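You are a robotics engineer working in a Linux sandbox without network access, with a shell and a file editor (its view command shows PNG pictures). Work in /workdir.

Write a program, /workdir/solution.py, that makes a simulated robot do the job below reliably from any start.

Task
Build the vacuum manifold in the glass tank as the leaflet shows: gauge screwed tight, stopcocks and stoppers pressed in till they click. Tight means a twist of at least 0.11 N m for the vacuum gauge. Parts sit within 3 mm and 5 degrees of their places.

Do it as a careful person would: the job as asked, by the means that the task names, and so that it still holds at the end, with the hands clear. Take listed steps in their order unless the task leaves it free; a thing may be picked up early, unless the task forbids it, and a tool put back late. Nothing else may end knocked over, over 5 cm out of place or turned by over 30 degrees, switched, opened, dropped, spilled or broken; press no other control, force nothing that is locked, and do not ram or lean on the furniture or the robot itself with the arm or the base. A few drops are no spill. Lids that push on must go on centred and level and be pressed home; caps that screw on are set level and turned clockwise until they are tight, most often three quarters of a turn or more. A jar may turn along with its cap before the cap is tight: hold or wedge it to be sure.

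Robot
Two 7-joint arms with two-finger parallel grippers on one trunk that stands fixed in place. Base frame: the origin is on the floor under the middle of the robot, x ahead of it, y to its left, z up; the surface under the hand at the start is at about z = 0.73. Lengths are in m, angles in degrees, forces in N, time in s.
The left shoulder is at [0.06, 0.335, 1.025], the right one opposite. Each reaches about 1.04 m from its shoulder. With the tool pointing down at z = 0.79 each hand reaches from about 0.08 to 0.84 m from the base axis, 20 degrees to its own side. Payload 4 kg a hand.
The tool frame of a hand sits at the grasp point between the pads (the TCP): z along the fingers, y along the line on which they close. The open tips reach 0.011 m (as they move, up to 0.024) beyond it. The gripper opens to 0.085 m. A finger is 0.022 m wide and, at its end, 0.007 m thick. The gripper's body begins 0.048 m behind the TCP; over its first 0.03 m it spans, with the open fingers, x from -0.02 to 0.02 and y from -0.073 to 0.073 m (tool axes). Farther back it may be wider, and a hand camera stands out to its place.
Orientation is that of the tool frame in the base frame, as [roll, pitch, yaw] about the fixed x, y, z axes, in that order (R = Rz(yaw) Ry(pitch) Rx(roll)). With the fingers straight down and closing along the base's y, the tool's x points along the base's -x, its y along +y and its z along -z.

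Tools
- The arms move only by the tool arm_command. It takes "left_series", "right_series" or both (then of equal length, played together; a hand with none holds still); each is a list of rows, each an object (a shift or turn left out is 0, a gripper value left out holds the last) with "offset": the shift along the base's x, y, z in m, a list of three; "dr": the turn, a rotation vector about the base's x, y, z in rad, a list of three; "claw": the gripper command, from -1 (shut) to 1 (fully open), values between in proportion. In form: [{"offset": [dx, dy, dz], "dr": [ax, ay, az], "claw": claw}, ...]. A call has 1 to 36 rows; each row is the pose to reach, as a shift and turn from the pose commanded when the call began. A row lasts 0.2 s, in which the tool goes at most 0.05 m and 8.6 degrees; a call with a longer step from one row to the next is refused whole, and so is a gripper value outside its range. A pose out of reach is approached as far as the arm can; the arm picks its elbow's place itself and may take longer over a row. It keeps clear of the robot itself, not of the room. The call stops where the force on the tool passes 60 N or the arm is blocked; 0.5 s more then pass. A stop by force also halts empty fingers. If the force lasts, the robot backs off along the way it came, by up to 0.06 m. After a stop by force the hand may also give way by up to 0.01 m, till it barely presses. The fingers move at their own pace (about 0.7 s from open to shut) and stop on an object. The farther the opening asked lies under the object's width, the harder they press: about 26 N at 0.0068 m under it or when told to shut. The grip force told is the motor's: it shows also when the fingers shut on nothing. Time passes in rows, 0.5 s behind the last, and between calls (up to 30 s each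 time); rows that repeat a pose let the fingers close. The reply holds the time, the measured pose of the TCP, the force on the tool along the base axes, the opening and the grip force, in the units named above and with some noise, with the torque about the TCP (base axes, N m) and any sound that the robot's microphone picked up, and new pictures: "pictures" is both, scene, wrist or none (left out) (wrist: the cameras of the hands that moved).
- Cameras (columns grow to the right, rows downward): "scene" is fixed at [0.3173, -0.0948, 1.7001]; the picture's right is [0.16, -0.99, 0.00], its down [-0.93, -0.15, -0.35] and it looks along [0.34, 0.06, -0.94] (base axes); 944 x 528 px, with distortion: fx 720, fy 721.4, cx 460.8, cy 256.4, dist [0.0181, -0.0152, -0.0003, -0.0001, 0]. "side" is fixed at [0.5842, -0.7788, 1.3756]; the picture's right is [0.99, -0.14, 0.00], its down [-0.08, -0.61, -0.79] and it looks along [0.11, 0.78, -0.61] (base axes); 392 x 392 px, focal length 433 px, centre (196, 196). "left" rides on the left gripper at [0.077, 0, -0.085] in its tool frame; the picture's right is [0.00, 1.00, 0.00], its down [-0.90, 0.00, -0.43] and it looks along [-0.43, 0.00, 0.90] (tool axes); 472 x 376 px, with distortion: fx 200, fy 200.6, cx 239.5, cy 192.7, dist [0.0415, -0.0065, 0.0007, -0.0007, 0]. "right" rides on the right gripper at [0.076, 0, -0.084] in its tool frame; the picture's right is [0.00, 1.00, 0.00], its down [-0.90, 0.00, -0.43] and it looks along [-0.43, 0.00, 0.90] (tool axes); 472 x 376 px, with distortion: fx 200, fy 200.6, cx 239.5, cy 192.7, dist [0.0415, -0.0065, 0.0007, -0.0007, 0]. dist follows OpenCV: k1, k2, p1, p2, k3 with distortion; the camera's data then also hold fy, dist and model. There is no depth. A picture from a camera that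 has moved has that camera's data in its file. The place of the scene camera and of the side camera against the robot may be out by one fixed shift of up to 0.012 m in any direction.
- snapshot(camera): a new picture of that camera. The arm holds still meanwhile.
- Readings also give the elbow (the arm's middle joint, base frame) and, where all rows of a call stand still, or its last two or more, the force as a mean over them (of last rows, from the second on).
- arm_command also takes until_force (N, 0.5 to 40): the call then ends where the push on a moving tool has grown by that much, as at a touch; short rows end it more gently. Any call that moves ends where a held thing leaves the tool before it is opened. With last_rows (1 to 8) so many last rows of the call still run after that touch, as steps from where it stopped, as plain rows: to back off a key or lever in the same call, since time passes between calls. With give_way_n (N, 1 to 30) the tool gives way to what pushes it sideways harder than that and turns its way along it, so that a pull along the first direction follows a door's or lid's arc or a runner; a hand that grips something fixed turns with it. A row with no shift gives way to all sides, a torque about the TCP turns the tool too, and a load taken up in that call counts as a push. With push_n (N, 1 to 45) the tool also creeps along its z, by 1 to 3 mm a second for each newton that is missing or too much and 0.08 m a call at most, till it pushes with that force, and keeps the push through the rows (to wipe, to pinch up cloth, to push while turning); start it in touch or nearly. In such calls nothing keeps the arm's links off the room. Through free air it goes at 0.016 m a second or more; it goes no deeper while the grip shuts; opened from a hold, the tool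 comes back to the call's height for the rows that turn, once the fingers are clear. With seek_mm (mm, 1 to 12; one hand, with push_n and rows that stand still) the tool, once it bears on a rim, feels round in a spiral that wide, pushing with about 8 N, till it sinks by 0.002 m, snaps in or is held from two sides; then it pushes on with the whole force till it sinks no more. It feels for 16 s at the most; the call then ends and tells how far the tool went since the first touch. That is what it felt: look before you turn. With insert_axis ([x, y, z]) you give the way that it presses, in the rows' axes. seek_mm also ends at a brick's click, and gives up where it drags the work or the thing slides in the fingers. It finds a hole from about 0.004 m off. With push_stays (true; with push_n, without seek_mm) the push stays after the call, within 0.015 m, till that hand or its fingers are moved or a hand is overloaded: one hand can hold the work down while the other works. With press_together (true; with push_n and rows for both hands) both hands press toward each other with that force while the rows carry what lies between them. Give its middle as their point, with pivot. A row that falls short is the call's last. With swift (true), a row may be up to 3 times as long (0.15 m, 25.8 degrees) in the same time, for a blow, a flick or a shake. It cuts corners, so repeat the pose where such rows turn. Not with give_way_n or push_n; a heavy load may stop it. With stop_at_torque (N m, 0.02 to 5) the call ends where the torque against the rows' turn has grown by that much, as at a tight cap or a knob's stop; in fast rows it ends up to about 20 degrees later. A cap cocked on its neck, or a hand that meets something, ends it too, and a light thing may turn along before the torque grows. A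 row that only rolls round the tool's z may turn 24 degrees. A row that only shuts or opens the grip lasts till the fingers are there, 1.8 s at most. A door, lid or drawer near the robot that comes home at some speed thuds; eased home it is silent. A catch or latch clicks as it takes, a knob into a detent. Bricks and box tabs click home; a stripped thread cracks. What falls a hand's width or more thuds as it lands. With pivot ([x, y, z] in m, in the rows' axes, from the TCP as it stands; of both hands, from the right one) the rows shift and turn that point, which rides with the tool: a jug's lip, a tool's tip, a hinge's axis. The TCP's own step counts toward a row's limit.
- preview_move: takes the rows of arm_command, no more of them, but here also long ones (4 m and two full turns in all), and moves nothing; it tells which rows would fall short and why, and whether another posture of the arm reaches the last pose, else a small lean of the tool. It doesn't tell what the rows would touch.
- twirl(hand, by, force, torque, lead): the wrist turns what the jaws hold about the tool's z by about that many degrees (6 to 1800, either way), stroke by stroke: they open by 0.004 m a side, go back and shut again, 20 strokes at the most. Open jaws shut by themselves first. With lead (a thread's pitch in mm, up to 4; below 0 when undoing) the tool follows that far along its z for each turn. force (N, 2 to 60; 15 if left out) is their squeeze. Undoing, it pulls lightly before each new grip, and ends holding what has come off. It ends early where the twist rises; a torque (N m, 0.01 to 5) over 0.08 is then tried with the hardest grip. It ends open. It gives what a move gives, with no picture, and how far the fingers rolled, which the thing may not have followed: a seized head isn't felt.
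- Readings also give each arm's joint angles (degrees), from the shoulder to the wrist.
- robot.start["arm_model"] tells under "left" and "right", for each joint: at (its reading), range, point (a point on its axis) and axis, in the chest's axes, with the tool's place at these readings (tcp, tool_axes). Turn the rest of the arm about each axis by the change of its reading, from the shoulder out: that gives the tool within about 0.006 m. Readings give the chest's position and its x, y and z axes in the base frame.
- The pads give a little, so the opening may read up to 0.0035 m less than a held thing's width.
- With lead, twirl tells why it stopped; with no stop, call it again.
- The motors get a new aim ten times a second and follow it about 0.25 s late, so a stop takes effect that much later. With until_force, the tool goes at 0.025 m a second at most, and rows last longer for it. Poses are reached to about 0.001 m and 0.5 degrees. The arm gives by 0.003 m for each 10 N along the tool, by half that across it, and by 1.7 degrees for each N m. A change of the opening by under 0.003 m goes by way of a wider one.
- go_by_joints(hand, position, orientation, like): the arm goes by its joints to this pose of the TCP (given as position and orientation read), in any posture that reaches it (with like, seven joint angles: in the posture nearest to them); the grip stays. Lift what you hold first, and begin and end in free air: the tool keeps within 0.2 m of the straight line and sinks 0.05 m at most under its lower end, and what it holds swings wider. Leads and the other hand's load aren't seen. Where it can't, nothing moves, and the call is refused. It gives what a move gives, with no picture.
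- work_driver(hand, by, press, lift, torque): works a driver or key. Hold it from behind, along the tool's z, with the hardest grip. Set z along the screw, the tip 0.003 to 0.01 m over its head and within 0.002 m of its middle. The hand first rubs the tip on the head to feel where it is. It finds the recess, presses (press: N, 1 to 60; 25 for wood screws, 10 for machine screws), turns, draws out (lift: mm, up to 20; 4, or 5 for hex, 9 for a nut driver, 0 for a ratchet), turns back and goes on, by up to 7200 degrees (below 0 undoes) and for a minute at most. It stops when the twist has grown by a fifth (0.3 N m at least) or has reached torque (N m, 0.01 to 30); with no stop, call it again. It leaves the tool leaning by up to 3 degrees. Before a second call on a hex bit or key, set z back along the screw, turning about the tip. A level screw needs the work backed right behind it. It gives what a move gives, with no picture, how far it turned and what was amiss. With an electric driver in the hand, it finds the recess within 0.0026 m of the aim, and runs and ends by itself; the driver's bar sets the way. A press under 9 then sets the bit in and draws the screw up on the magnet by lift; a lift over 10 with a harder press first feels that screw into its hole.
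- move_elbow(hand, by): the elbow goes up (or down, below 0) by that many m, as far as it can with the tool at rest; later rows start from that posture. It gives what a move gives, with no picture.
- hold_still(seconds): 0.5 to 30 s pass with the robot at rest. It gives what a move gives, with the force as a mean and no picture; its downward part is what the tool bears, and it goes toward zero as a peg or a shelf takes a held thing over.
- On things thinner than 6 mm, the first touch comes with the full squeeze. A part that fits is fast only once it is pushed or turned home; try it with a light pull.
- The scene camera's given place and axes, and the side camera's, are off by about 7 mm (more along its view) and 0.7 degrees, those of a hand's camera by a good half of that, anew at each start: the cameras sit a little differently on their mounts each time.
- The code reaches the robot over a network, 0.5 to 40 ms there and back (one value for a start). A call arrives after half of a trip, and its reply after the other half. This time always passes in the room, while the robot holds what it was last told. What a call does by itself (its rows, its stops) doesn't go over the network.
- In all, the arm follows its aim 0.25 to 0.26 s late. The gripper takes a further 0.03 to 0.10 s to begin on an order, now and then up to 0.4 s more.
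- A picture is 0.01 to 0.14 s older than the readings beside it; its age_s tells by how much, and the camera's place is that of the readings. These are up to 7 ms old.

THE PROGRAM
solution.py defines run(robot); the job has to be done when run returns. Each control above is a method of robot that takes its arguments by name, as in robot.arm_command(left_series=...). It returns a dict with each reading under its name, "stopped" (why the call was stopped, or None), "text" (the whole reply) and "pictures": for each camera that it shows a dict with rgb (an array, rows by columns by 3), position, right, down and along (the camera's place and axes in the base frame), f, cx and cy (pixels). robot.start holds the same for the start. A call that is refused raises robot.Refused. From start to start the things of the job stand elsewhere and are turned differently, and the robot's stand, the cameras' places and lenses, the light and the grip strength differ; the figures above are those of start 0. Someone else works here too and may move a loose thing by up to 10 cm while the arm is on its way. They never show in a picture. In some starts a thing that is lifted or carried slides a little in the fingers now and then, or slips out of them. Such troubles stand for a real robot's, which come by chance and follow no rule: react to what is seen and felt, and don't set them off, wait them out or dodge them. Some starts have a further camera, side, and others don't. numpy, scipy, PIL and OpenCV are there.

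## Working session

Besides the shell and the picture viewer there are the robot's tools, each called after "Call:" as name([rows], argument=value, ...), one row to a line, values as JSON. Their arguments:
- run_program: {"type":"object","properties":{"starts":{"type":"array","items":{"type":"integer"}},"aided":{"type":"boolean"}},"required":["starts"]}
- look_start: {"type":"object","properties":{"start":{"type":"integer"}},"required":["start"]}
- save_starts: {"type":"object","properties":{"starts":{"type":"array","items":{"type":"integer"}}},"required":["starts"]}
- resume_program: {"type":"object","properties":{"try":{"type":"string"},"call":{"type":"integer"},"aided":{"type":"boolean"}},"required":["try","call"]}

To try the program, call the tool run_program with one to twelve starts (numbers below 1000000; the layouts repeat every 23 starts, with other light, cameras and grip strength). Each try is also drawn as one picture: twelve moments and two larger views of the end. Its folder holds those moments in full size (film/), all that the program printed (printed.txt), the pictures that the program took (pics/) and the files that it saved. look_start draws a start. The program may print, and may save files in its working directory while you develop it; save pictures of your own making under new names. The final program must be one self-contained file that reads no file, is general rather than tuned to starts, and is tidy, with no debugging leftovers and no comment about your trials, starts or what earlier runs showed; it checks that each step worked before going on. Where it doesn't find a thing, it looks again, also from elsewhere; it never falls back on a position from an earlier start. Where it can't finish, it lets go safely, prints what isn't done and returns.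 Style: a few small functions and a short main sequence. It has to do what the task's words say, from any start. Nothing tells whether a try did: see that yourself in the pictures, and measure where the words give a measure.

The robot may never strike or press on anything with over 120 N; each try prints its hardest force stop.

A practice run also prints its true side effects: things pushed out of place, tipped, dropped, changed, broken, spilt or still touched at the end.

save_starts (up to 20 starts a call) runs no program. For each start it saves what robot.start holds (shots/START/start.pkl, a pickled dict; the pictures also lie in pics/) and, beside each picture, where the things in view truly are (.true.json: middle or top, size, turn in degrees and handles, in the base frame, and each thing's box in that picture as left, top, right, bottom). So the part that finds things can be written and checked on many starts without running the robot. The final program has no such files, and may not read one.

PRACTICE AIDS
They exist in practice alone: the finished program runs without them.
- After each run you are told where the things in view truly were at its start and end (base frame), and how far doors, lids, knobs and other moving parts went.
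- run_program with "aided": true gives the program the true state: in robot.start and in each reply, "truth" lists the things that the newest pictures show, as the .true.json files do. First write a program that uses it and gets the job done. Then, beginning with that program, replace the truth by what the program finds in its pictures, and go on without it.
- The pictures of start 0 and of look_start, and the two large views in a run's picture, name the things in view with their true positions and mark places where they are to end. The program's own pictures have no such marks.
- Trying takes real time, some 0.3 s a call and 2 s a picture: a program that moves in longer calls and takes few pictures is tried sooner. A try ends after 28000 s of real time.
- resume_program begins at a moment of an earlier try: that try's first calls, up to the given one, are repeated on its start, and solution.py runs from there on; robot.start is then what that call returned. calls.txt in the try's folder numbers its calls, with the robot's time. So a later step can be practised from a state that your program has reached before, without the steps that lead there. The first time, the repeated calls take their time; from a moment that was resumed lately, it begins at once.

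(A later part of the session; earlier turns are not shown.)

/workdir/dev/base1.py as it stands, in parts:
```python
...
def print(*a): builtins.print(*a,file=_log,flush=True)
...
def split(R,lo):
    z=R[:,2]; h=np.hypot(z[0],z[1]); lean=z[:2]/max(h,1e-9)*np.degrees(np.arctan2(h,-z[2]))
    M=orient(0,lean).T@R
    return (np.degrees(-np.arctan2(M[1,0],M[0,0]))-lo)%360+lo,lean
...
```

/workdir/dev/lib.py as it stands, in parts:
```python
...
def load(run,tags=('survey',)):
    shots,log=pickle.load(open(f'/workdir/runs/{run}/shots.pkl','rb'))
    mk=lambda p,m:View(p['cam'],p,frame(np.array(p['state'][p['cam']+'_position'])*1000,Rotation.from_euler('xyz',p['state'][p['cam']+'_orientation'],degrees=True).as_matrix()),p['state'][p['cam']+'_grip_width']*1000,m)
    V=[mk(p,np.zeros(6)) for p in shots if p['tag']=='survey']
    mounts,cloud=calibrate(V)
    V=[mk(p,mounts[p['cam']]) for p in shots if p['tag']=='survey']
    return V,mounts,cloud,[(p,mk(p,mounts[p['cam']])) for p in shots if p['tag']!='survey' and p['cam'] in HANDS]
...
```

```bash
cd /workdir; cat src/f_arm.py; cat dev/lib.py; cat dev/debug.py
```

```text
# ---------------------------------------------------------------- moving an arm

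UPPER_ARM, FOREARM, WRIST, REACH = 421, 314.5, 310, 718
PARKING, PARKED_JOINTS = (390, 570, 1005), (-25, 16, 0, 95, 0, 68)
DOWN = np.diag([-1, 1, -1])


class Trouble(Exception):
    """A step did not work, and these things may no longer be where they were."""

    def __init__(self, message, *doubted):
        super().__init__(message)
        self.doubted = doubted


def attitude(spin, lean):
    """The tool's axes: fingers down, spun about the vertical, then leaning by a level vector of degrees."""
    return turn(np.cross(lean, Z)) @ turn(np.multiply.outer(spin, Z)) @ DOWN


def paced(poses, step, angle=8):
    """Poses along the way through these, at most a step and an angle apart; the first is left out."""
    shift, turning = gap(poses[:-1], poses[1:])
    times = np.r_[0, np.cumsum(np.maximum(norm(shift) / step, norm(turning) / angle) + 1e-6)]
    ticks = spread(0, times[-1], 1)[1:]
    return frame(np.transpose([np.interp(ticks, times, poses[:, i, 3]) for i in range(3)]),
                 Slerp(times, Rotation.from_matrix(poses[:, :3, :3]))(ticks).as_matrix())


class Arm:
    def __init__(self, robot, hand):
        self.robot, self.hand, self.side = robot, hand, HANDS[hand]
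        self.shoulder = np.array(robot.start['chest position']) * 1000 + [60, 335 * self.side, 0]
        self.camera, self.load, self.hold, self.parked, self.clicks = None, None, None, False, 0
        self.read(robot.start)
        self.socket = inv(self.pose) @ camera_pose(robot.start['pictures'][hand])

    def read(self, reply):
        """Take in a reply. The load, if there is one, moves with the hand, as hold tells."""
        place, angles, opening, self.force, self.torque, self.joints = (
            np.array(reply[f'{self.hand}_{name}'])
            for name in ('position', 'orientation', 'grip_width', 'ft_force', 'wrist_torque', 'joint angles'))
        self.pose = frame(place * 1000, Rotation.from_euler('xyz', angles, degrees=True).as_matrix())
        self.opening, self.stopped = opening * 1000, reply['stopped']
        heard = ' '.join(re.findall(r'heard:.*', reply['text']))
        self.clicks += heard.count('snap') - heard.count('pop')
        if self.load:
            self.load.pose = self.pose @ self.hold

    def view(self):
        picture = self.robot.snapshot(camera=self.hand)['pictures'][self.hand]
        mount, tone = (self.camera.mount, self.camera.tone) if self.camera else (np.zeros(6), None)
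        return View(self.hand, picture, self.pose, self.opening, self.socket, mount, tone)

    def watch_load(self, view):
        """Follow the load if it has slid or tipped in the fingers."""
        held, views = Thing(self.load.kind, self.hold), [view.in_hand()]
        pads, up, long = Z * (fingertip(self.opening) - 6), self.pose[2, :3], not held.shape.small
        spin = self.hold[:3, 2] * (5 if held.kind == 'stopcock' else 0.2 * long)
        tight, loose = (motions([X * (0.3 + long), Y * 0.15, up * slide], [Y, spin]) for slide in (0.3, 1.5))
        seen = kept = best_fit(held, [(self.hold, tight)], views, [], pads)
        follow_lever(kept, views, [], tight, pads)
        if kept.score < 0.5:
            drops = (0, 3, -3, 6, -6, 9) if abs(unit(held.middle - views[0].eye) @ up) < 0.9 or long else (0,)
            slid = best_fit(held, [(shifted(turned(self.hold, Y * tip, pads), -up * drop), loose) for drop, tip in
                                   lattice(drops, (0, -5, 5, -10, 10, -17, 17, -25, 25))], views, [], pads)
            follow_lever(slid, views, [], tight, pads)
            seen = slid if slid.score > max(kept.score + 0.25, 0.55) else kept
        log('   hold', held.kind, round(kept.score, 2), *(['slid', round(slid.score, 2), round(norm(slid.skin - held.skin).max(), 1), 'TAKEN' * (seen is slid)] if kept.score < 0.5 else []), 'change', *gap(self.hold, seen.pose), 'was', tdiff(self.load), 'is', tdiff(Thing(held.kind, self.pose @ seen.pose)))
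        if seen.score > 0.35 and (seen is not kept or held.kind not in ('tube', 'rack')):
            self.hold, self.load.pose = seen.pose, self.pose @ seen.pose

    def body(self):
        return Thing('hand', self.pose, hand_shape(round(self.opening)))

    def outline(self):
        """Points on the hand and its load, in the tool's frame."""
        skin = hand_shape(round(self.opening)).skin
        return np.r_[skin, apply(self.hold, self.load.shape.skin[::3])] if self.load else skin

    def posture(self, poses, about=160):
        """The way from shoulder to wrist, the lean, and the twist of the wrist away from the arm's bearing."""
        span = poses[..., :3, 3] - WRIST * poses[..., :3, 2] - self.shoulder
        lean = unit(poses[..., :3, 2] * [1, 1, 0]) * (180 - tilt(poses))[..., None]
        spin = np.degrees(np.arctan2(-poses[..., 1, 0] - poses[..., 0, 1], poses[..., 1, 1] - poses[..., 0, 0]))
        return span, lean, (self.side * (spin - bearing(span)) - about + 180) % 360 + about - 180

    def stance(self, place, lean, twist):
        span = place - WRIST * attitude(0, lean)[..., 2] - self.shoulder
        return frame(place, attitude(bearing(span) + self.side * twist, lean))

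    def strain(self, poses):
        """How near the poses are to the arm's limits: 0 is easy, beyond 1 is out of reach."""
        span, _, twist = self.posture(poses)
        far, along = norm(span), poses[..., :3, 2]
        slope = np.arcsin(span[..., 2] / far) - np.arccos(np.clip(
            (far ** 2 + FOREARM ** 2 - UPPER_ARM ** 2) / (2 * far * FOREARM), -1, 1))
        bend = np.degrees(slope - np.arctan2(along[..., 2], np.sum(along * heading(bearing(span)), -1)))
        return np.max([0 * far, 1 + (far - REACH) / 60, (400 - far) / 80, (bend - 97) / 13, (30 - bend) / 20,
                       (np.abs(twist - 160) - 125) / 25, (-self.side * span[..., 1] - 400) / 130], 0)

    def drawn_in(self, poses, least):
        """The poses moved toward the shoulder by so much, or by more where they are out of reach."""
        span = self.posture(poses)[0]
        excess = norm(span[:, :2]) - np.sqrt(np.maximum(REACH ** 2 - span[:, 2] ** 2, 300 ** 2))
        return shifted(poses, -heading(bearing(span)) * np.maximum(excess, least)[:, None])

    def shaft(self, pose, start, end):
        """Poses straight above this one from one height to another, drawn in where they are out of reach."""
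        return self.drawn_in(shifted(pose, np.outer(spread(start, end, 15), Z)), 0)

    def route(self, goal, relief, start=None):
        """Poses that lead the hand and its load up, over all that is in the way, and down to the goal."""
        ends, outline = np.array([self.pose if start is None else start, goal]), self.outline()
        about = np.clip(165 - self.joints[6], 90, 250) if start is None else 160
        span, lean, twist = self.posture(ends, np.array([about, 160]))
        spin = bearing(span) + self.side * twist
        effort = max(norm(gap(*ends)[0]) / 15, (np.ptp(spin) + norm(lean[1] - lean[0])) / 6, 1)
        shares = np.c_[spread(1, 0, 1 / effort), spread(0, 1, 1 / effort)]
        poses = frame(shares @ ends[:, :3, 3], attitude(shares @ spin, shares @ lean))
        for _ in range(15):
            rise = np.maximum(relief.depth(apply(poses, outline)) + 15, 0)
            heights = poses[:, 2, 3] + ndimage.maximum_filter1d(rise * (rise < 380), 3)
            poses[:, 2, 3] = np.minimum(np.maximum.accumulate(heights), np.maximum.accumulate(heights[::-1])[::-1])
            poses = self.drawn_in(poses, 15 * ndimage.maximum_filter1d(rise >= 380, 5))
            if rise.max() < 1:
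                break
        up, down = poses[[0, -1], 2, 3] - ends[:, 2, 3]
        return np.concatenate([self.shaft(ends[0], 0, up)[1:], poses, self.shaft(goal, down, 0)[:-1], [goal]])

    def rows(self, poses):
        rows, last = [], 0 * Z
        for shift, turning in zip(*gap(self.pose, np.array(poses))):
            last = min(turning, turning - 360 * unit(turning), key=lambda option: norm(option - last))
            rows.append({'offset': list(shift / 1000), 'dr': list(np.radians(last))})
        return rows

    def manages(self, poses):
        """Whether the arm can go through these poses from where it is."""
        some = poses[np.unique(np.int_(np.linspace(0, len(poses) - 1, 36)))]
        try:
            reply = self.robot.preview_move(**{f'{self.hand}_series': self.rows(some)})
        except self.robot.Refused:
            return False
        return 'every row is in reach' in reply['text']

    def command(self, poses, opening=None, **options):
        rows = self.rows(poses)
        if opening is not None:
            rows[0]['claw'] = opening / 42.5 - 1
        self.parked = False
        try:
            reply = self.robot.arm_command(**{f'{self.hand}_series': rows}, **options)
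        except self.robot.Refused as reason:
            raise Trouble(f'a move was refused ({reason})') from reason
        self.read(reply)
        if 'out of reach' in reply['text'] and norm(np.array(gap(self.pose, poses[-1]))).max() > 4:
            self.stopped = 'out of reach'
        if not self.load and re.search('stopped in row 1 .*left the tool', reply['text']):
            self.command(poses, opening, **options)
        if self.load and self.opening < GRIPS[self.load.kind].width - 6:
            lost, self.load = self.load, None
            if self.opening > 3:
                self.unload()
            raise Trouble(f'the {lost.kind} slipped in the fingers', lost)

    def follow(self, poses, step=40, opening=None, **options):
        """Go through the poses; returns whether something stopped the hand."""
        rows = paced(np.array([self.pose, *poses]), step)
        for part in batches(np.r_[rows, rows[-1:]], 33):
            self.command([*paced(np.array([self.pose, part[0]]), 48, 8.5), *part[1:]], opening, **options)
            if self.stopped:
                return True
        return False

    def go(self, poses, step=40, opening=None, **options):
        if self.follow(poses, step, opening, **options):
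            raise Trouble(f'the {self.hand} hand was stopped on its way', self.body())

    def rise(self, height, step=12):
        self.go(self.shaft(self.pose, 0, height)[1:], step)

    def unload(self):
        """Lower what the fingers hold till it touches something, and let go of it."""
        self.load = None
        self.follow([shifted(self.pose, Z * min(TABLE + 27 - self.pose[2, 3], 0))], 4, until_force=3)
        self.grip(min(self.opening + 20, 85))
        self.rise(60)

    def awkward(self):
        """Whether the arm has wound itself into a posture near the ends of its joints."""
        return self.joints[1] < -5 or np.any(np.abs(self.joints[:6]) > (110, 110, 100, 140, 100, 112))

    def tidy_posture(self):
        """Bring the elbow and wrist of a parked arm back to their usual posture."""
        if np.abs(self.joints[1:6] - PARKED_JOINTS[1:]).max() > 50:
            angles = Rotation.from_matrix(self.pose[:3, :3]).as_euler('xyz', degrees=True)
            with contextlib.suppress(self.robot.Refused):
                self.read(self.robot.go_by_joints(hand=self.hand, position=list(self.pose[:3, 3] / 1000),
                                                  orientation=list(angles), like=[*PARKED_JOINTS, self.joints[6]]))

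    def settle(self, pose, within=0.6, tries=3):
        """Take out the error that a move has left."""
        for _ in range(tries):
            shift, turning = gap(self.pose, pose)
            if norm(shift[:2]) < within and abs(shift[2]) < 1.2 and norm(turning) < 0.5 or norm(self.force) > 7:
                break
            self.go([pose], 10)

    def grip(self, opening):
        self.command([self.pose], opening)
import pickle,glob,json,time,sys,os
import numpy as np,cv2
for f in sorted(glob.glob('/workdir/src/[a-y]_*.py')): exec(compile(open(f).read(),f,'exec'))
np.set_printoptions(precision=2,suppress=True,linewidth=200)
NAME={'manifold tank':'tank','collecting rack':'rack','tank gasket':'gasket','manifold cover':'cover','collecting tube':'tube','vacuum gauge':'gauge','stopcock':'stopcock','cartridge stopper':'stopper'}
def truth(n):
    out={}
    for f in sorted(glob.glob(f'/workdir/shots/{n%23}/pics/*.true.json')):
        for t in json.load(open(f))['things']: out[(t['name'],tuple(t['centre']))]=t
    return list(out.values())
def tthing(t):
    k=NAME.get(t['name'],t['name'].split()[0]); R=turn(Z*t['yaw'])
    return Thing(k,frame(np.array(t['centre'])*1000-R@(SHAPES[k].middle-Y*2.7*(k=='stopcock')),R))
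def load(run,tags=('survey',)):
    shots,log=pickle.load(open(f'/workdir/runs/{run}/shots.pkl','rb'))
    mk=lambda p,m:View(p['cam'],p,frame(np.array(p['state'][p['cam']+'_position'])*1000,Rotation.from_euler('xyz',p['state'][p['cam']+'_orientation'],degrees=True).as_matrix()),p['state'][p['cam']+'_grip_width']*1000,m)
    V=[mk(p,np.zeros(6)) for p in shots if p['tag']=='survey']
    mounts,cloud=calibrate(V)
    V=[mk(p,mounts[p['cam']]) for p in shots if p['tag']=='survey']
    return V,mounts,cloud,[(p,mk(p,mounts[p['cam']])) for p in shots if p['tag']!='survey' and p['cam'] in HANDS]
def draw(view,things,box=None,s=3,others=None,gamma=1):
    im=view.rgb[...,::-1]
    x0,y0,x1,y1=box or (0,0,472,376)
    M=np.float32([[s,0,(0.5-x0)*s-0.5],[0,s,(0.5-y0)*s-0.5]])
    im=cv2.warpAffine(im,M,(int((x1-x0)*s),int((y1-y0)*s)),flags=cv2.INTER_CUBIC); im=(255*(im/255.)**gamma).astype(np.uint8)
    for t in things:
        P=apply(t.pose,t.shape.outline(local(t.pose,view.eye))[0]); P=P[~hidden(view.eye,P,others or things)]
        for u in view.pixels(P)@M[:,:2].T+M[:,2]:
            if abs(u).max()<5000: cv2.circle(im,(int(round(u[0])),int(round(u[1]))),1 if s>2.5 else 0,(0,0,255),-1)
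    return im
def crop(view,thing,size=300,pad=1.15,things=None,gamma=1,show=True):
    c=view.pixels(thing.middle); r=max(8,pad*thing.shape.radius*200/local(view.pose,thing.middle)[2])
    return cv2.resize(draw(view,[thing] if show else [],(c[0]-r,c[1]-r,c[0]+r,c[1]+r),size/2/r,things,gamma),(size,size))
def best_views(V,t,n):
    ok=[v for v in V if v.sees(v.pixels(apply(t.pose,t.shape.skin[::7]))).mean()>0.9]
    return sorted(ok,key=lambda v:norm(v.eye-t.middle))[:n]
def grid(ims,cols,out='/workdir/pics/a.png'):
    ims=list(ims)
    while len(ims)%cols: ims.append(ims[0]*0)
    cv2.imwrite(out,np.vstack([np.hstack(ims[i:i+cols]) for i in range(0,len(ims),cols)]))
CAM=frame((77, 0, -85), np.array([[0, 1, 0], [-0.9026, 0, -0.4306], [-0.4306, 0, 0.9026]]).T)
def pics_of(run):
    shots,extra=pickle.load(open(f'/workdir/runs/{run}/shots.pkl','rb')); out=[]
    for p in shots:
        h=p['cam']; p['rgb']=cv2.imdecode(p['rgb'],1); st=p['state']
        if h+'_position' in st: out.append((h,p,frame(np.array(st[h+'_position'])*1000,Rotation.from_euler('xyz',st[h+'_orientation'],degrees=True).as_matrix()),st[h+'_grip_width']*1000))
        else: out.append((h,p,frame(np.array(p['position'])*1000,np.column_stack([p[k] for k in('right','down','along')]))@inv(CAM),85))
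    return out,extra
def load2(run,n=None):
    P,extra=pics_of(run)
    V=[View(*p,CAM,np.zeros(6)) for p in P[:12]]; cloud=calibrate(V); mounts={v.hand:v.mount for v in V}
    V=[View(*p,CAM,mounts[p[0]]) for p in P[:n]]
    tone={h:usual_table_tone([v for v in V[:12] if v.hand==h]) for h in HANDS}
    for v in V: classify(v,tone[v.hand])
    return V,find_leaflet(V[:12],cloud)

_d=open('/workdir/dev/debug.py').read()
exec(_d[_d.index('class _P'):]); _calls=[0]
def log(*a): pass
def tdiff(t): return ''
def shots_of(run): return pickle.load(open(glob.glob(f'/workdir/runs/{run}*/shots.pkl')[0],'rb'))[0]
def view_of(p,b):
    p=dict(p); p['rgb']=cv2.imdecode(p['rgb'],1); h=p['cam']; s=p['state']; arm=b.arms[h=='right']
    tool=frame(np.array(s[h+'_position'])*1000,Rotation.from_euler('xyz',s[h+'_orientation'],degrees=True).as_matrix())
    v=View(h,p,tool,s[h+'_grip_width']*1000,getattr(arm,'socket',CAM),arm.camera.mount,arm.camera.tone); return v
def rdir(run): return sorted(glob.glob(f'/workdir/runs/{run}*'),key=len)[0]
def shots_of(run): return pickle.load(open(rdir(run)+'/shots.pkl','rb'))[0]
def bench_at(run,call):
    R=Spy(); R.start=None
    return restore(f'{rdir(run)}/ck_{call}.gz',R)
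def first_bench(run): return bench_at(run,sorted(int(f.split('ck_')[1][:-3]) for f in glob.glob(rdir(run)+'/ck_*'))[0])[0]
def true_of(p,thing):
    same=[t for t in p['state'].get('truth',[]) if NAME.get(t['name'],t['name'].split()[0])==thing.kind]
    mid=apply(thing.pose,thing.shape.middle-Y*2.7*(thing.kind=='stopcock'))
    t=min(same,key=lambda t:norm(np.array(t['centre'])*1000-mid),default=None)
    return (np.array(t['centre'])*1000-mid,t) if t and norm(np.array(t['centre'])*1000-mid)<30 else (None,None)
def recal(run,n=21):
    """bench of an old run with the mounts worked out anew"""
    S=shots_of(run); b=first_bench(run); old=[a.camera.mount for a in b.arms]
    for a in b.arms: a.camera.mount=np.zeros(6); a.socket=CAM
    V=[view_of(p,b) for p in S[:n]]; calibrate(V[:12]); first={v.hand:v.mount for v in V[:12]}
    for v in V: v.remount(first[v.hand])
    for _ in range(2): refine(V,[t for t in b.loose() if t.score>0.5])
    for a in b.arms: a.camera=[v for v in V if v.hand==a.hand][0]
    return b,S,V,first
class Spy: pass

def shots_of(run):
    if not os.path.exists(rdir(run)+'/shots.seq'): return pickle.load(open(rdir(run)+'/shots.pkl','rb'))[0]
    out=[]; f=open(rdir(run)+'/shots.seq','rb')
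    while True:
        try: out.append(pickle.load(f))
        except EOFError: return out

# ---- development only
import pickle, time, builtins, traceback, io
np.set_printoptions(precision=1, suppress=True, linewidth=200)
_log = open('log.txt', 'w'); _shots = []; _calls = [0]; _t0 = time.time(); _now = [0]; _truth = []; _arms = []
def log(*a): builtins.print(f'[{_calls[0]} {_now[0]:.0f}]', *a, file=_log, flush=True)
_NAME = {'manifold tank': 'tank', 'collecting rack': 'rack', 'tank gasket': 'gasket', 'manifold cover': 'cover', 'collecting tube': 'tube', 'vacuum gauge': 'gauge', 'stopcock': 'stopcock', 'cartridge stopper': 'stopper'}
def tdiff(thing):
    """truth minus estimate"""
    same = [t for t in _truth if _NAME.get(t['name'], t['name'].split()[0]) == thing.kind]
    mid = apply(thing.pose, thing.shape.middle - Y * 2.7 * (thing.kind == 'stopcock'))
    if not same: return ''
    t = min(same, key=lambda t: norm(np.array(t['centre']) * 1000 - mid)); d = np.array(t['centre']) * 1000 - mid
    per = {'stopcock': 360, 'tank': 360}.get(thing.kind, 0 if thing.shape.small else 180)
    if norm(d) > 30: return 'T?'
    return f"T{d} tilt {t['tilt']}" + (f" dyaw {(t['yaw'] - bearing(thing.pose[:3, 0]) + per / 2) % per - per / 2:.1f}" if per else '')
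class Spy:
    def __init__(s, robot): s.r = robot; s.start = robot.start; s.Refused = robot.Refused; s.last = dict(robot.start)
    def __getattr__(s, name):
        if name.startswith('__'): raise AttributeError(name)
        def call(**kw):
            try: r = getattr(s.r, name)(**kw)
            except s.Refused as e: log('REFUSED', name, e); raise
            s.last.update(r); _calls[0] += 1; _now[0] = r.get('time_s', _now[0])
            ex = [l for l in r['text'].split('\n') if l and not any(l.startswith(k) for k in ('left_', 'right_', 'time_s', 'chest', 'left joints', 'right joints'))]
            if name == 'snapshot':
                h = kw['camera']; p = dict(r['pictures'][h]); p['rgb'] = cv2.imencode('.png', p['rgb'])[1]; _truth[:] = r.get('truth') or []
                _keep(dict(p, held=[(a.load.kind, a.hold) for a in _arms if a.hand == h and a.load][-1:], cam=h, call=_calls[0], state={k: v for k, v in s.last.items() if k not in ('pictures', 'text', 'arm_model')})); log('  snap', len(_shots) - 1, h)
            elif name == 'preview_move':
                if 'every row is in reach' not in r['text']: log('  preview', ' '.join(ex)[:300])
            else:
                h = kw.get('hand') or ('left' if 'left_series' in kw else 'right' if 'right_series' in kw else s.__dict__.get('h', 'left')); rows = kw.get(h + '_series', []); s.h = h
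                log('  ', h[0], name[:3], len(rows), *[f'{k}={v}' for k, v in kw.items() if 'series' not in k and k not in ('insert_axis', 'position', 'orientation', 'like', 'hand')], 'p', np.array(r[h + '_position']) * 1000, 'w', round(r[h + '_grip_width'] * 1000, 1),
                    'F', r[h + '_ft_force'], 'Mz', r[h + '_wrist_torque'][2], *(['q', np.int_(r[h + '_joint angles']), 'el', round(r[h + '_elbow'][2], 2)] if len(rows) > 8 else []), *[e[:60] if e.startswith('stopped in') and 'changed by' in e else e[:250] for e in ex])
            return r
        return call
_pic = Arm.view
def _picture(a): _arms[:] = [a]; return _pic(a)
Arm.view = _picture
_sf = open('shots.seq', 'wb')
def _keep(p): _shots.append(0); pickle.dump(p, _sf); _sf.flush()
class _P(pickle.Pickler):
    def persistent_id(s, o):
        if isinstance(o, type) and globals().get(o.__name__) is o and o.__module__ == Thing.__module__: return ('class', o.__name__)
        if isinstance(o, Spy): return ('robot', 0)
        if o is LEAFLET: return ('class', 'LEAFLET')
        if isinstance(o, Shape): return ('shape', next(k for k in SHAPES if SHAPES[k] is o))
def dump(obj, name):
    import gzip
    with gzip.open(name, 'wb', 1) as f: _P(f).dump(obj)
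def undump(name, robot):
    import gzip
    class U(pickle.Unpickler):
        def persistent_load(s, p): return globals()[p[1]] if p[0] == 'class' else robot if p[0] == 'robot' else SHAPES[p[1]]
    return U(gzip.open(name)).load()
def checkpoint(bench, seats):
    b = copy.copy(bench); b.wall = b.beside = b.room = None; b.arms = [copy.copy(a) for a in bench.arms]
    for a in b.arms:
        a.camera = copy.copy(a.camera); a.camera.rgb = a.camera.smooth = None
    dump((b, seats, _calls[0]), f'ck_{_calls[0]}.gz'); log('CHECKPOINT', _calls[0])
def restore(name, robot):
    b, seats, _calls[0] = undump(name, robot); L = b.things[0]; L.__dict__.setdefault('table', frame(L.pose[:3, 3], turn(Z * bearing(L.pose[:3, 0])))); b.wall, b.beside = surroundings(b.things[0]); b.room = Relief(b.things[:1], b.beside); b.__dict__.setdefault('stirred', False); [a.camera.__dict__.setdefault('tone', a.__dict__.get('tone')) for a in b.arms]; return b, seats
```

```bash
cd /workdir/runs/051_start153; cat pics/003_left.json | head -c 900; echo; python3 - <<'E'
import json,glob,numpy as np
T={int(l.split()[0]):float(l.split()[1]) for l in open('calls.txt')}
for f in sorted(glob.glob('pics/*.json'),key=lambda f:int(f[5:].split('_')[0])):
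    n=int(f[5:].split('_')[0])
    if n and 740<T[n]<1000:
        d=json.load(open(f)); print(n,T[n],f[-9:-5],np.round(np.array(d['position'])*1000),np.round(d['along'],2))
E
ls film
```

```text
{"position": [0.4065, 0.2092, 1.0347], "right": [-0.2762, 0.9611, 0.0006], "down": [0.8692, 0.2495, 0.4268], "along": [0.41, 0.1184, -0.9043], "f": 200.0, "cx": 239.5, "cy": 192.7, "fy": 200.6, "dist": [0.0415, -0.0065, 0.0007, -0.0007, 0], "model": "radial", "age_s": 0.015}
432 748.3 ight [ 660.  -91. 1010.] [-0.    0.55 -0.83]
444 762.6 ight [ 658.  -93. 1002.] [ 0.01  0.56 -0.83]
448 766.5 left [663. 198. 986.] [ 0.43  0.   -0.9 ]
450 768.3 left [678. 197. 925.] [ 0.43 -0.   -0.9 ]
458 777.8 left [ 663.  223. 1061.] [-0.01 -0.43 -0.9 ]
474 802.6 left [ 662.  222. 1069.] [-0.   -0.42 -0.91]
477 807.3 left [ 468.  164. 1046.] [ 0.37  0.21 -0.9 ]
479 808.1 left [469. 168. 924.] [ 0.37  0.21 -0.9 ]
489 822.1 left [ 642.   37. 1105.] [ 0.11  0.42 -0.9 ]
491 824.9 left [ 641.   38. 1060.] [ 0.11  0.42 -0.9 ]
502 841.9 left [ 641.   37. 1068.] [ 0.11  0.42 -0.9 ]
505 847.0 left [525. -90. 997.] [ 0.21  0.21 -0.95]
507 849.3 left [525. -90. 934.] [ 0.21  0.21 -0.95]
513 855.8 left [ 714.    3. 1114.] [-0.26  0.15 -0.95]
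515 858.1 left [7.150e+02 1.000e+00 1.073e+03] [-0.26  0.15 -0.95]
526 870.2 left [7.150e+02 1.000e+00 1.077e+03] [-0.26  0.15 -0.95]
529 872.1 left [521. 250. 956.] [ 0.21  0.21 -0.95]
531 875.2 left [520. 249. 934.] [ 0.21  0.22 -0.95]
537 882.5 left [ 673.  -61. 1114.] [-0.08  0.3  -0.95]
539 885.4 left [ 675.  -59. 1072.] [-0.08  0.28 -0.96]
547 895.8 left [ 678.  -61. 1077.] [-0.07  0.28 -0.96]
550 901.3 left [378. -28. 945.] [ 0.43 -0.   -0.9 ]
552 905.0 left [380. -29. 872.] [ 0.43  0.   -0.9 ]
562 921.2 left [518.  72. 966.] [ 0.14  0.01 -0.99]
565 929.1 left [450. -25. 944.] [ 0.34  0.45 -0.83]
568 932.6 left [630. 136. 954.] [-0.46 -0.23 -0.86]
571 944.4 left [618. 258. 873.] [-0.36 -0.84 -0.4 ]
574 949.3 left [ 556.   34. 1003.] [-0.05 -0.06 -1.  ]
577 951.2 left [ 497.  145. 1000.] [-0.05 -0.06 -1.  ]
580 954.0 left [ 665.  374. 1001.] [-0.21 -0.07 -0.98]
583 962.1 left [ 565. -208. 1003.] [-0.05  0.05 -1.  ]
586 966.8 left [ 681. -182.  999.] [-0.27 -0.09 -0.96]
589 968.9 left [ 424. -190.  991.] [ 0.31  0.14 -0.94]
592 971.2 left [614. 492. 954.] [ 0.35 -0.65 -0.68]
596 977.5 left [378. 466. 951.] [ 0.35 -0.64 -0.68]
599 987.3 left [ 786.  339. 1001.] [-0.21 -0.05 -0.98]
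602 992.4 left [322. -46. 957.] [ 0.68  0.18 -0.71]
605 997.5 left [795. 168. 983.] [-0.42 -0.26 -0.87]
00_0s.png
01_52s.png
02_155s.png
03_244s.png
04_380s.png
05_588s.png
06_895s.png
07_1123s.png
08_1383s.png
09_1708s.png
10_2216s.png
11_2671s.pngTraceback (most recent call last):
  File "<stdin>", line 5, in <module>
KeyError: 1659
```

```bash
cd /workdir; cat src/h_plan.py src/e_room.py
```

```text
# ---------------------------------------------------------------- choosing a grasp

Grip = namedtuple('Grip', 'width low high alike')
GRIPS = {'rack': Grip(14, 46, 81, 180), 'gasket': Grip(60, 6, 11.6, 180), 'cover': Grip(60, 5, 18, 180),
         'tube': Grip(16, 40, 75, 15), 'gauge': Grip(37.7, 23, 40, 15), 'stopcock': Grip(14.5, 9, 33, 360),
         'stopper': Grip(17.8, 7, 19, 15), **dict.fromkeys(CARTRIDGES, Grip(19.4, 61.5, 70, 15))}
LEANS = np.array([0, 8, 16, 25, 35, 45, 55, 70, 90, 110, 125, 135])
SPARE, NARROW = np.array([22, 11, 5]), np.array([0, 0.6, 1.6])
Move = namedtuple('Move', 'cost arm grasp width opening seat spin release')


class Seat:
    """A place for a part on a base: a thing, another seat or None for the table. The part sinks into it by
    depth, the last of which it may drop. A seat that is not final is only a rest on the way."""

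    def __init__(self, kind, base, offset, depth=0, drop=0, final=True):
        self.kind, self.base, self.offset, self.depth, self.drop, self.final = kind, base, offset, depth, drop, final
        self.thing, self.done = None, False

    def vacate(self):
        self.thing.seat, self.thing = None, None

    @property
    def footing(self):
        return getattr(self.base, 'thing', self.base)

    @property
    def goal(self):
        return (self.footing.pose if self.footing else self.base.goal if self.base else frame()) @ self.offset


def sunk(thing, things):
    """How far a part has to rise to be clear of the hole that it may stand in."""
    return max(support(thing.middle + Z * 100, [t for t in things if t is not thing]) - thing.skin[:, 2].min(), 0)


@functools.cache
def grasps(kind):
    """Poses of the tool in the part's frame, by turn about its axis and by style, and what speaks against each."""
    width, low, high, _ = GRIPS[kind]
    long = width > 50
    styles = lattice(np.unique([LEANS, -LEANS]), (2, 4, 7, 11), (-50, -25, 0, 25, 50) if long else (-9, -5, 0, 5, 9))
    steep = np.abs(styles[:, 0]) < 30
    lean, depth, aside = styles[steep if long else (styles[:, 2] == 0) | ~steep].T
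    height = np.where(np.abs(lean) > 90, min(low + 6, (low + high) / 2), max(high - 6, (low + high) / 2))
    tools = (frame(np.outer(aside * long, X) + np.outer(height, Z), turn(np.outer(lean, Y)) @ DOWN)
             @ frame(np.outer(aside * (not long), X) + np.outer(depth - fingertip(width), Z)))
    line = local(tools, np.outer(spread(low, high, 0.5), Z)) + (X * long * aside[:, None])[:, None] @ tools[:, :3, :3]
    touch = np.sum((np.abs(line[..., 0]) < 11) & (line[..., 2] < fingertip(width)), 1) / 2
    costs = 2.5 * ramp(touch, min(high - low, 12), 4) + NEVER * (touch < 4) + (11 - depth) / 8 + np.abs(aside) / 12
    costs += 6 * long * ramp(depth + high - height, 9, 5)
    tools = frame(axes=turn(np.outer(range(0, 360, 180 if long else 15), Z)))[:, None] @ tools
    if kind == 'stopcock':
        costs = costs + 3 * ramp(tools[..., 1, 0], -0.75, 0.7) + 1.5 * (np.arange(24) % 3 > 0)[:, None]
    return tools, costs + NEVER * np.array([clashes(SHAPES[kind], some, width, low) for some in tools])


def clashes(shape, tools, width, low):
    """For each pose of the hand, whether it touches the part other than with its pads."""
    body = local(tools, shape.skin[shape.skin[:, 2] > low - 12][::3])
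    lever = local(tools, shape.skin[shape.colours == 'red'])
    return np.any([distance_to(solid, skin).min(-1, initial=NEVER) < room
                   for skin, spare, room in ((body, 3, 0.7), (lever, 0, 2))
                   for solid in hand_shape(round(width + spare)).solids[:7]], 0)


class Planner:
    """Weighs the ways to take a part to a seat, also by way of places where it is set down and gripped anew."""

    def __init__(self, bench, thing, later=()):
        self.bench, self.thing, self.kind, self.width = bench, thing, thing.kind, GRIPS[thing.kind].width
        self.others = bench.others(thing)
        self.now = Relief(self.others, bench.wall)
        self.then = Relief([*self.others, *later], bench.wall) if later else self.now
        self.tools, self.own = grasps(self.kind)
        self.pickups = self.own + self.table(thing.pose, self.now, sunk(thing, self.others))

    def crowding(self, tools, relief, width):
        """For each of SPARE, what speaks against these poses of the hand, opened by so much more than the width."""
        costs = []
        for some in batches(np.float32(tools)):
            skins = [apply(some, np.float32(hand_shape(min(round(width + spare), 85)).skin)) for spare in (0, *SPARE)]
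            shut, *opened = map(relief.crowding, skins)
            costs.append(np.maximum(shut, opened).T + NARROW + 3 * (self.bench.room.depth(skins[0], 0) > 0)[:, None])
        return np.concatenate(costs)

    def opening(self, tool, relief, width):
        return min(width + SPARE[np.argmin(self.crowding(tool[None], relief, width))], 85)

    def effort(self, tools, lift=0):
        """By arm, how hard it is to reach these poses and to rise from them."""
        strain = np.array([np.maximum(arm.strain(tools), arm.strain(shifted(tools, Z * (lift + 25))))
                           for arm in self.bench.arms])
        lean = 180 - tilt(tools)
        return lean / 12 + strain + NEVER * ((strain >= 1) | (lean > 58))

    def table(self, pose, relief, lift=0):
        """By arm, turn and style: what speaks against that grasp on the part in this pose."""
        tools = pose @ self.tools
        effort, costs = self.effort(tools, lift), np.full(tools.shape[:2], float(NEVER))
        open_ = self.own.min(0) + effort.min(0) < NEVER
        costs[open_] = self.crowding(tools[open_], relief, self.width).min(1) if open_.any() else NEVER
        return np.float32(costs + effort)

    def arrivals(self, seat, relief, alike):
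        """The tables for a seat, with the part turned about its axis by each multiple of an angle."""
        table = self.table(shifted(seat.goal, Z * seat.drop), relief, seat.depth - seat.drop)
        return [(np.roll(table, -angle * table.shape[1] // 360, 1), seat, angle) for angle in range(0, 360, alike)]

    def free_spots(self, count):
        """The places on the table, near the robot, that are farthest from everything."""
        spots = apply(self.others[0].table, lattice(spread(-290, 290, 8), spread(-335, -40, 8), [0]))
        points = np.vstack([thing.skin[::3] for thing in self.bench.things] + self.bench.blocked)
        room = KDTree(points[:, :2]).query(spots[:, :2])[0]
        for _ in range(count):
            best = np.argmax(np.minimum(room, 80) - norm(spots - [520, 0, TABLE]) / 20)
            if room[best] > self.thing.shape.radius + 6:
                yield spots[best]
            room = np.minimum(room, norm(spots - spots[best]) / 2)

    def upright_rests(self):
        for stand in self.others:
            for pose in homes(stand, self.kind, 1.5):
                seat = Seat(self.kind, stand, pose, stand.shape.height - pose[2, 3], final=False)
                if not any(t.shape.small and norm((t.middle - seat.goal[:3, 3])[:2]) < 32 for t in self.others):
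                    yield seat, 1
        for spot in self.free_spots(3):
            yield Seat(self.kind, None, frame(spot), final=False), 0 if self.kind == 'stopper' else 6

    def lying_rests(self):
        """A part that comes from upside down may have to be let go a little over the table."""
        heights = (0, 10) if tilt(self.thing.pose) > 135 else (0,)
        for spot, angle, height in itertools.product(self.free_spots(2), range(0, 360, 45), heights):
            pose = set_down(self.kind, turn(Z * angle) @ turn(X * 90) @ turn(Z * 180))
            pose = shifted(pose, spot - apply(pose, self.thing.shape.middle) * [1, 1, 0] + Z * height)
            yield Seat(self.kind, None, pose, final=False), height

    def moves(self, seat, detours, direct=True):
        """The first moves of the ways to the seat with up to so many rests, the best first."""
        if self.pickups.min() >= NEVER:
            return
        options = self.arrivals(seat, self.then, GRIPS[self.kind].alike)
        final = len(options)
        for rests in (self.upright_rests, self.lying_rests)[:detours]:
            onward = self.own + np.min([table for table, *_ in options], 0)
            for rest, extra in rests():
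                for table, _, angle in self.arrivals(rest, self.then, 15):
                    if tilt(rest.goal) < 1 or GRIPS[self.kind].alike == 15 or not 110 < angle < 250:
                        options.append((table + float(np.min(table + onward) + 3 + extra), rest, angle))
        options = options[0 if direct else final:]
        onward = np.array([table for table, *_ in options] or [self.own[None] + NEVER])
        totals = self.pickups + onward.min(0)
        while totals.min() < NEVER:
            best = arm, *grasp = np.unravel_index(np.argmin(totals), totals.shape)
            _, seat, angle = options[np.argmin(onward[(slice(None), *best)])]
            tool, spin = self.tools[tuple(grasp)], frame(axes=turn(Z * angle))
            opening = self.opening(self.thing.pose @ tool, self.now, self.width)
            release = self.opening(shifted(seat.goal, Z * seat.drop) @ spin @ tool, self.then, self.width)
            yield Move(totals[best], self.bench.arms[arm], tool, self.width, opening, seat, spin, release)
            unlike = norm(self.tools[..., :3, 2] - tool[:3, 2]) + norm(self.tools[..., :3, 1] - tool[:3, 1])
            totals[arm][unlike < 0.3] = NEVER

    def pinches(self):
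        """Moves that take the part as it lies, by any grasp that holds it, to a free place; the best first."""
        if self.pickups.min() < 5:
            return
        thing, leans = self.thing, np.r_[[(0, 0)], lattice((12, 19, 26, 36, 47, 56), range(0, 360, 20))]
        spin, lean = lattice(range(0, 360, 15), range(len(leans))).T
        axes = attitude(spin, heading(leans[lean, 1]) * leans[lean, :1])
        tools = frame(thing.middle, axes[np.abs(axes[:, 2, 1]) < 0.35])
        offsets = frame(lattice((-12, -6, 0, 6, 12), [0], spread(-26, -11, 1.5)))
        tools = (tools[self.effort(tools).min(0) < NEVER][:, None] @ offsets).reshape(-1, 4, 4)
        tools, widths, costs = map(np.concatenate, zip(*[pinched(thing, some) for some in batches(tools)]))
        costs, openings = costs + self.effort(tools, sunk(thing, self.others)), widths + 0
        itself = Relief([thing], 0)
        for width in np.unique(widths):
            spares = np.minimum(width + SPARE, 85)
            for some in batches(np.flatnonzero(widths == width)):
                crowding = self.crowding(tools[some], self.now, width) + NEVER * np.transpose(
                    [itself.depth(apply(tools[some], hand_shape(opening).skin), 0) > 0 for opening in spares])
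                costs[:, some], openings[some] = costs[:, some] + crowding.min(1), spares[crowding.argmin(1)]
        lying = shifted(thing.pose, -thing.middle * [1, 1, 0] - Z * thing.skin[:, 2].min())
        rests = np.array([frame(spot, turn(Z * angle)) @ lying for spot in self.free_spots(2)
                          for angle in range(0, 360, 30)])
        for arm, i in sorted(np.argwhere(costs < NEVER), key=lambda at: costs[tuple(at)]) if len(rests) else ():
            grasp = inv(thing.pose) @ tools[i]
            there = self.effort(rests @ grasp)[arm] + self.crowding(rests @ grasp, self.now, widths[i])[:, 0]
            if there.min() < NEVER:
                rest, release = Seat(self.kind, None, rests[np.argmin(there)], final=False), min(widths[i] + 22, 85)
                yield Move(costs[arm, i], self.bench.arms[arm], grasp, widths[i], openings[i], rest, frame(), release)


def pinched(thing, tools):
    """Of these poses of the hand, centred on the part, those whose pads would reach past its widest place on
    both sides; with the width there, and what speaks against each."""
    skin, tip = local(np.float32(tools), np.float32(thing.skin[::2])), fingertip(GRIPS[thing.kind].width)
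    depth, contacts, margins = tip - 2 - skin[..., 2], [], []
    for side in (-1, 1):
        out = np.where((np.abs(skin[..., 0]) < 11) & (depth > -8), side * skin[..., 1], -NEVER)
        touching = out > out.max(1, keepdims=True) - 0.4
        margins.append(np.max(np.where(touching, depth, -NEVER), 1))
        touching &= depth >= np.minimum(margins[-1], -2)[:, None]
        contacts.append(np.sum(skin * touching[..., None], 1) / touching.sum(1, keepdims=True))
    span, middle = contacts[1] - contacts[0], (contacts[0] + contacts[1]) / 2
    width, slant = np.int_(np.rint(np.clip(span[:, 1], 0, 85))), norm(unit(span)[:, ::2])
    margin = np.min([*margins, 9 - np.abs(middle[:, 0])], 0)
    good = (margin > -0.5) & (slant < 0.6) & (width > GRIPS[thing.kind].width - 2) & (width < 78)
    tools = tools @ frame(middle * Y + np.outer(tip - fingertip(width), Z))
    return tools[good], width[good], (12 * slant + 10 * ramp(margin, 4, -0.5) + 8 * np.abs(tools[:, 2, 1]))[good]

# ---------------------------------------------------------------- what is in the way

LEAFLET = Hull([Solid(False, np.array([0, 177, -3]), np.array([213, 173, 5]), 'white')], [4])
TABLE_HALF, TABLE_FRONT = 345, -368
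NEVER = 1000


def shown(views, points, colour):
    """How far the views that see each of the points show this class of colour there."""
    seen = np.array([view.sees(view.pixels(points)) for view in views])
    values = np.array([sample(classify(view), view.pixels(points))[:, CLASSES.index(colour)] for view in views])
    return np.sum(values * seen, 0) / np.maximum(seen.sum(0), 1) / 255


def find_leaflet(views, cloud):
    """The leaning plane that holds the most features; its sides are where the table shows again."""
    points = cloud[(cloud[:, 2] > TABLE + 15) & (cloud[:, 2] < TABLE + 400) & (norm(cloud[:, :2]) < 1200)]
    a, b, c = points[np.random.default_rng(0).integers(len(points), size=(3, 600))]
    normals = unit(np.cross(b - a, c - a))
    near = np.abs(np.einsum('kij,kj->ki', points - a[:, None], normals)) < 4
    points = points[near[np.argmax(near.sum(1) * (np.abs(np.abs(normals[:, 2]) - 0.5) < 0.3))]]
    middle = points.mean(0)
    normal = np.linalg.svd(points - middle, full_matrices=False)[2][2]
    across = unit(np.cross(Z, normal * np.sign(normal[2])))
    up = np.cross(normal * np.sign(normal[2]), across)
    pose = frame(middle - up * (middle[2] - TABLE) / up[2], np.column_stack([across, up, np.cross(across, up)]))
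    steps = np.arange(-300, 301)
    table = shown(views, apply(pose, lattice(steps, [12], [0])), 'table')
    beside = np.convolve(table, np.r_[np.ones(25), -np.ones(25), np.zeros(370), -np.ones(25), np.ones(25)], 'same')
    leaflet = Thing('leaflet', shifted(pose, across * steps[240 + np.argmax(beside[240:-240])]), LEAFLET)
    leaflet.table = find_table(views, frame(leaflet.pose[:3, 3], turn(Z * bearing(across))))
    return leaflet


def find_table(views, rough):
    """The table's frame, x along it from its middle and y away from the robot: where its colour ends at its edges."""
    steps = spread(-500, 500, 6)
    plan = shown(views, apply(rough, lattice(steps, steps, [0])), 'table').reshape(len(steps), -1)
    shifts = lattice(spread(-120, 120, 4), spread(-32, 32, 4), spread(-5, 5, 1))
    poses = frame(shifts * [1, 1, 0], turn(shifts * Z))

    def table_at(inset):
        half, front = TABLE_HALF - inset, TABLE_FRONT + inset
        edges = np.r_[lattice([-half, half], spread(-350, 150, 20), [0]), lattice(spread(-330, 330, 20), [front], [0])]
        cells = ((apply(some, edges).T[:2] - steps[0]) / (steps[1] - steps[0]) for some in batches(poses))
        return np.concatenate([ndimage.map_coordinates(plan, some, order=1).mean(0) for some in cells])

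    return rough @ poses[np.argmax(table_at(6) + table_at(15) - table_at(-6) - table_at(-15))]


def table_points(leaflet, step):
    """Points on the table and a little beyond it, but for those under the leaflet."""
    half = TABLE_HALF + 50
    points = apply(leaflet.table, lattice(spread(-half, half, step), spread(-380, 190, step), [15]))
    across, up, _ = local(leaflet.pose, points).T
    return points[(up < 10) | (np.abs(across) > 225)]


def surroundings(leaflet):
    """Heights for a Relief: the wall behind the table, and that with room for other people's things beside it."""
    cells = lattice(*map(np.arange, Relief.SIZE), [0]) * Relief.STEP + [*Relief.CORNER, 0]
    across, back, _ = local(leaflet.table, cells).T
    out, wall = np.abs(across) - TABLE_HALF, TABLE + 2000 * (back > 205)
    beside = wall + 160 * ramp(out, 20, 60) + 180 * ramp(out, 110, 200) * (cells[:, 0] > 530)
    return wall.reshape(Relief.SIZE), beside.reshape(Relief.SIZE)


class Relief:
    """The height of what stands in each cell of the floor plan, grown sideways by each of MARGINS."""
    MARGINS, CROWDING = (0, 2, 4, 8, 14), np.array([NEVER, 6, 2.5, 1, 0.3, 0])
    STEP, CORNER, SIZE = 2, np.array([0, -800]), (620, 800)

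    def __init__(self, things, floor=TABLE):
        heights, points = np.full(self.SIZE, floor, np.float32), np.concatenate([thing.skin for thing in things])
        np.maximum.at(heights.reshape(-1), self.cells(points), np.float32(points[:, 2]))
        heights = cv2.morphologyEx(heights, cv2.MORPH_CLOSE, np.ones((3, 3)))
        discs = [np.uint8(norm(lattice(*[spread(-m, m, self.STEP)] * 2)) < m + 1).reshape(m + 1, -1)
                 for m in self.MARGINS]
        self.layers = np.array([cv2.dilate(heights, disc).reshape(-1) for disc in discs])

    def cells(self, points):
        row, column = (np.clip(np.int32((points[..., i] - self.CORNER[i]) / self.STEP + 0.5), 0, self.SIZE[i] - 1)
                       for i in (0, 1))
        return row * self.SIZE[1] + column

    def depth(self, points, margin=14):
        """How far the points would have to rise to pass over everything with this margin."""
        return np.max(self.layers[self.MARGINS.index(margin)][self.cells(points)] - points[..., 2], -1)

    def crowding(self, points):
        """What speaks against lowering the points to where they are: the more, the closer they pass to things."""
        cells, heights = self.cells(points), np.float32(points[..., 2])
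        return self.CROWDING[sum(np.max(layer[cells] - heights, -1) < -1.5 for layer in self.layers)]
```

```bash
cd /workdir/runs/051_start153; sed -n 548,570p calls.txt; python3 - <<'E'
import cv2,numpy as np
ims=[cv2.resize(cv2.imread(f'pics/{n}_left.png'),(590,470)) for n in (550,552,562,565)]
cv2.imwrite('/workdir/pics/a.png',np.vstack([np.hstack(ims[:2]),np.hstack(ims[2:])]))
E
```

```text
548 900.9 s arm_command
549 901.0 s snapshot
550 901.3 s preview_move
551 905.0 s arm_command
552 905.0 s snapshot
553 905.4 s preview_move
554 910.1 s arm_command
555 910.2 s snapshot
556 910.5 s preview_move
557 914.3 s arm_command
558 918.4 s arm_command
559 918.5 s snapshot
560 918.8 s preview_move
561 921.2 s arm_command
562 921.2 s snapshot
563 921.6 s preview_move
564 926.1 s arm_command
565 929.1 s arm_command
566 929.1 s snapshot
567 929.5 s preview_move
568 932.6 s arm_command
569 932.6 s snapshot
570 939.8 s preview_move
```

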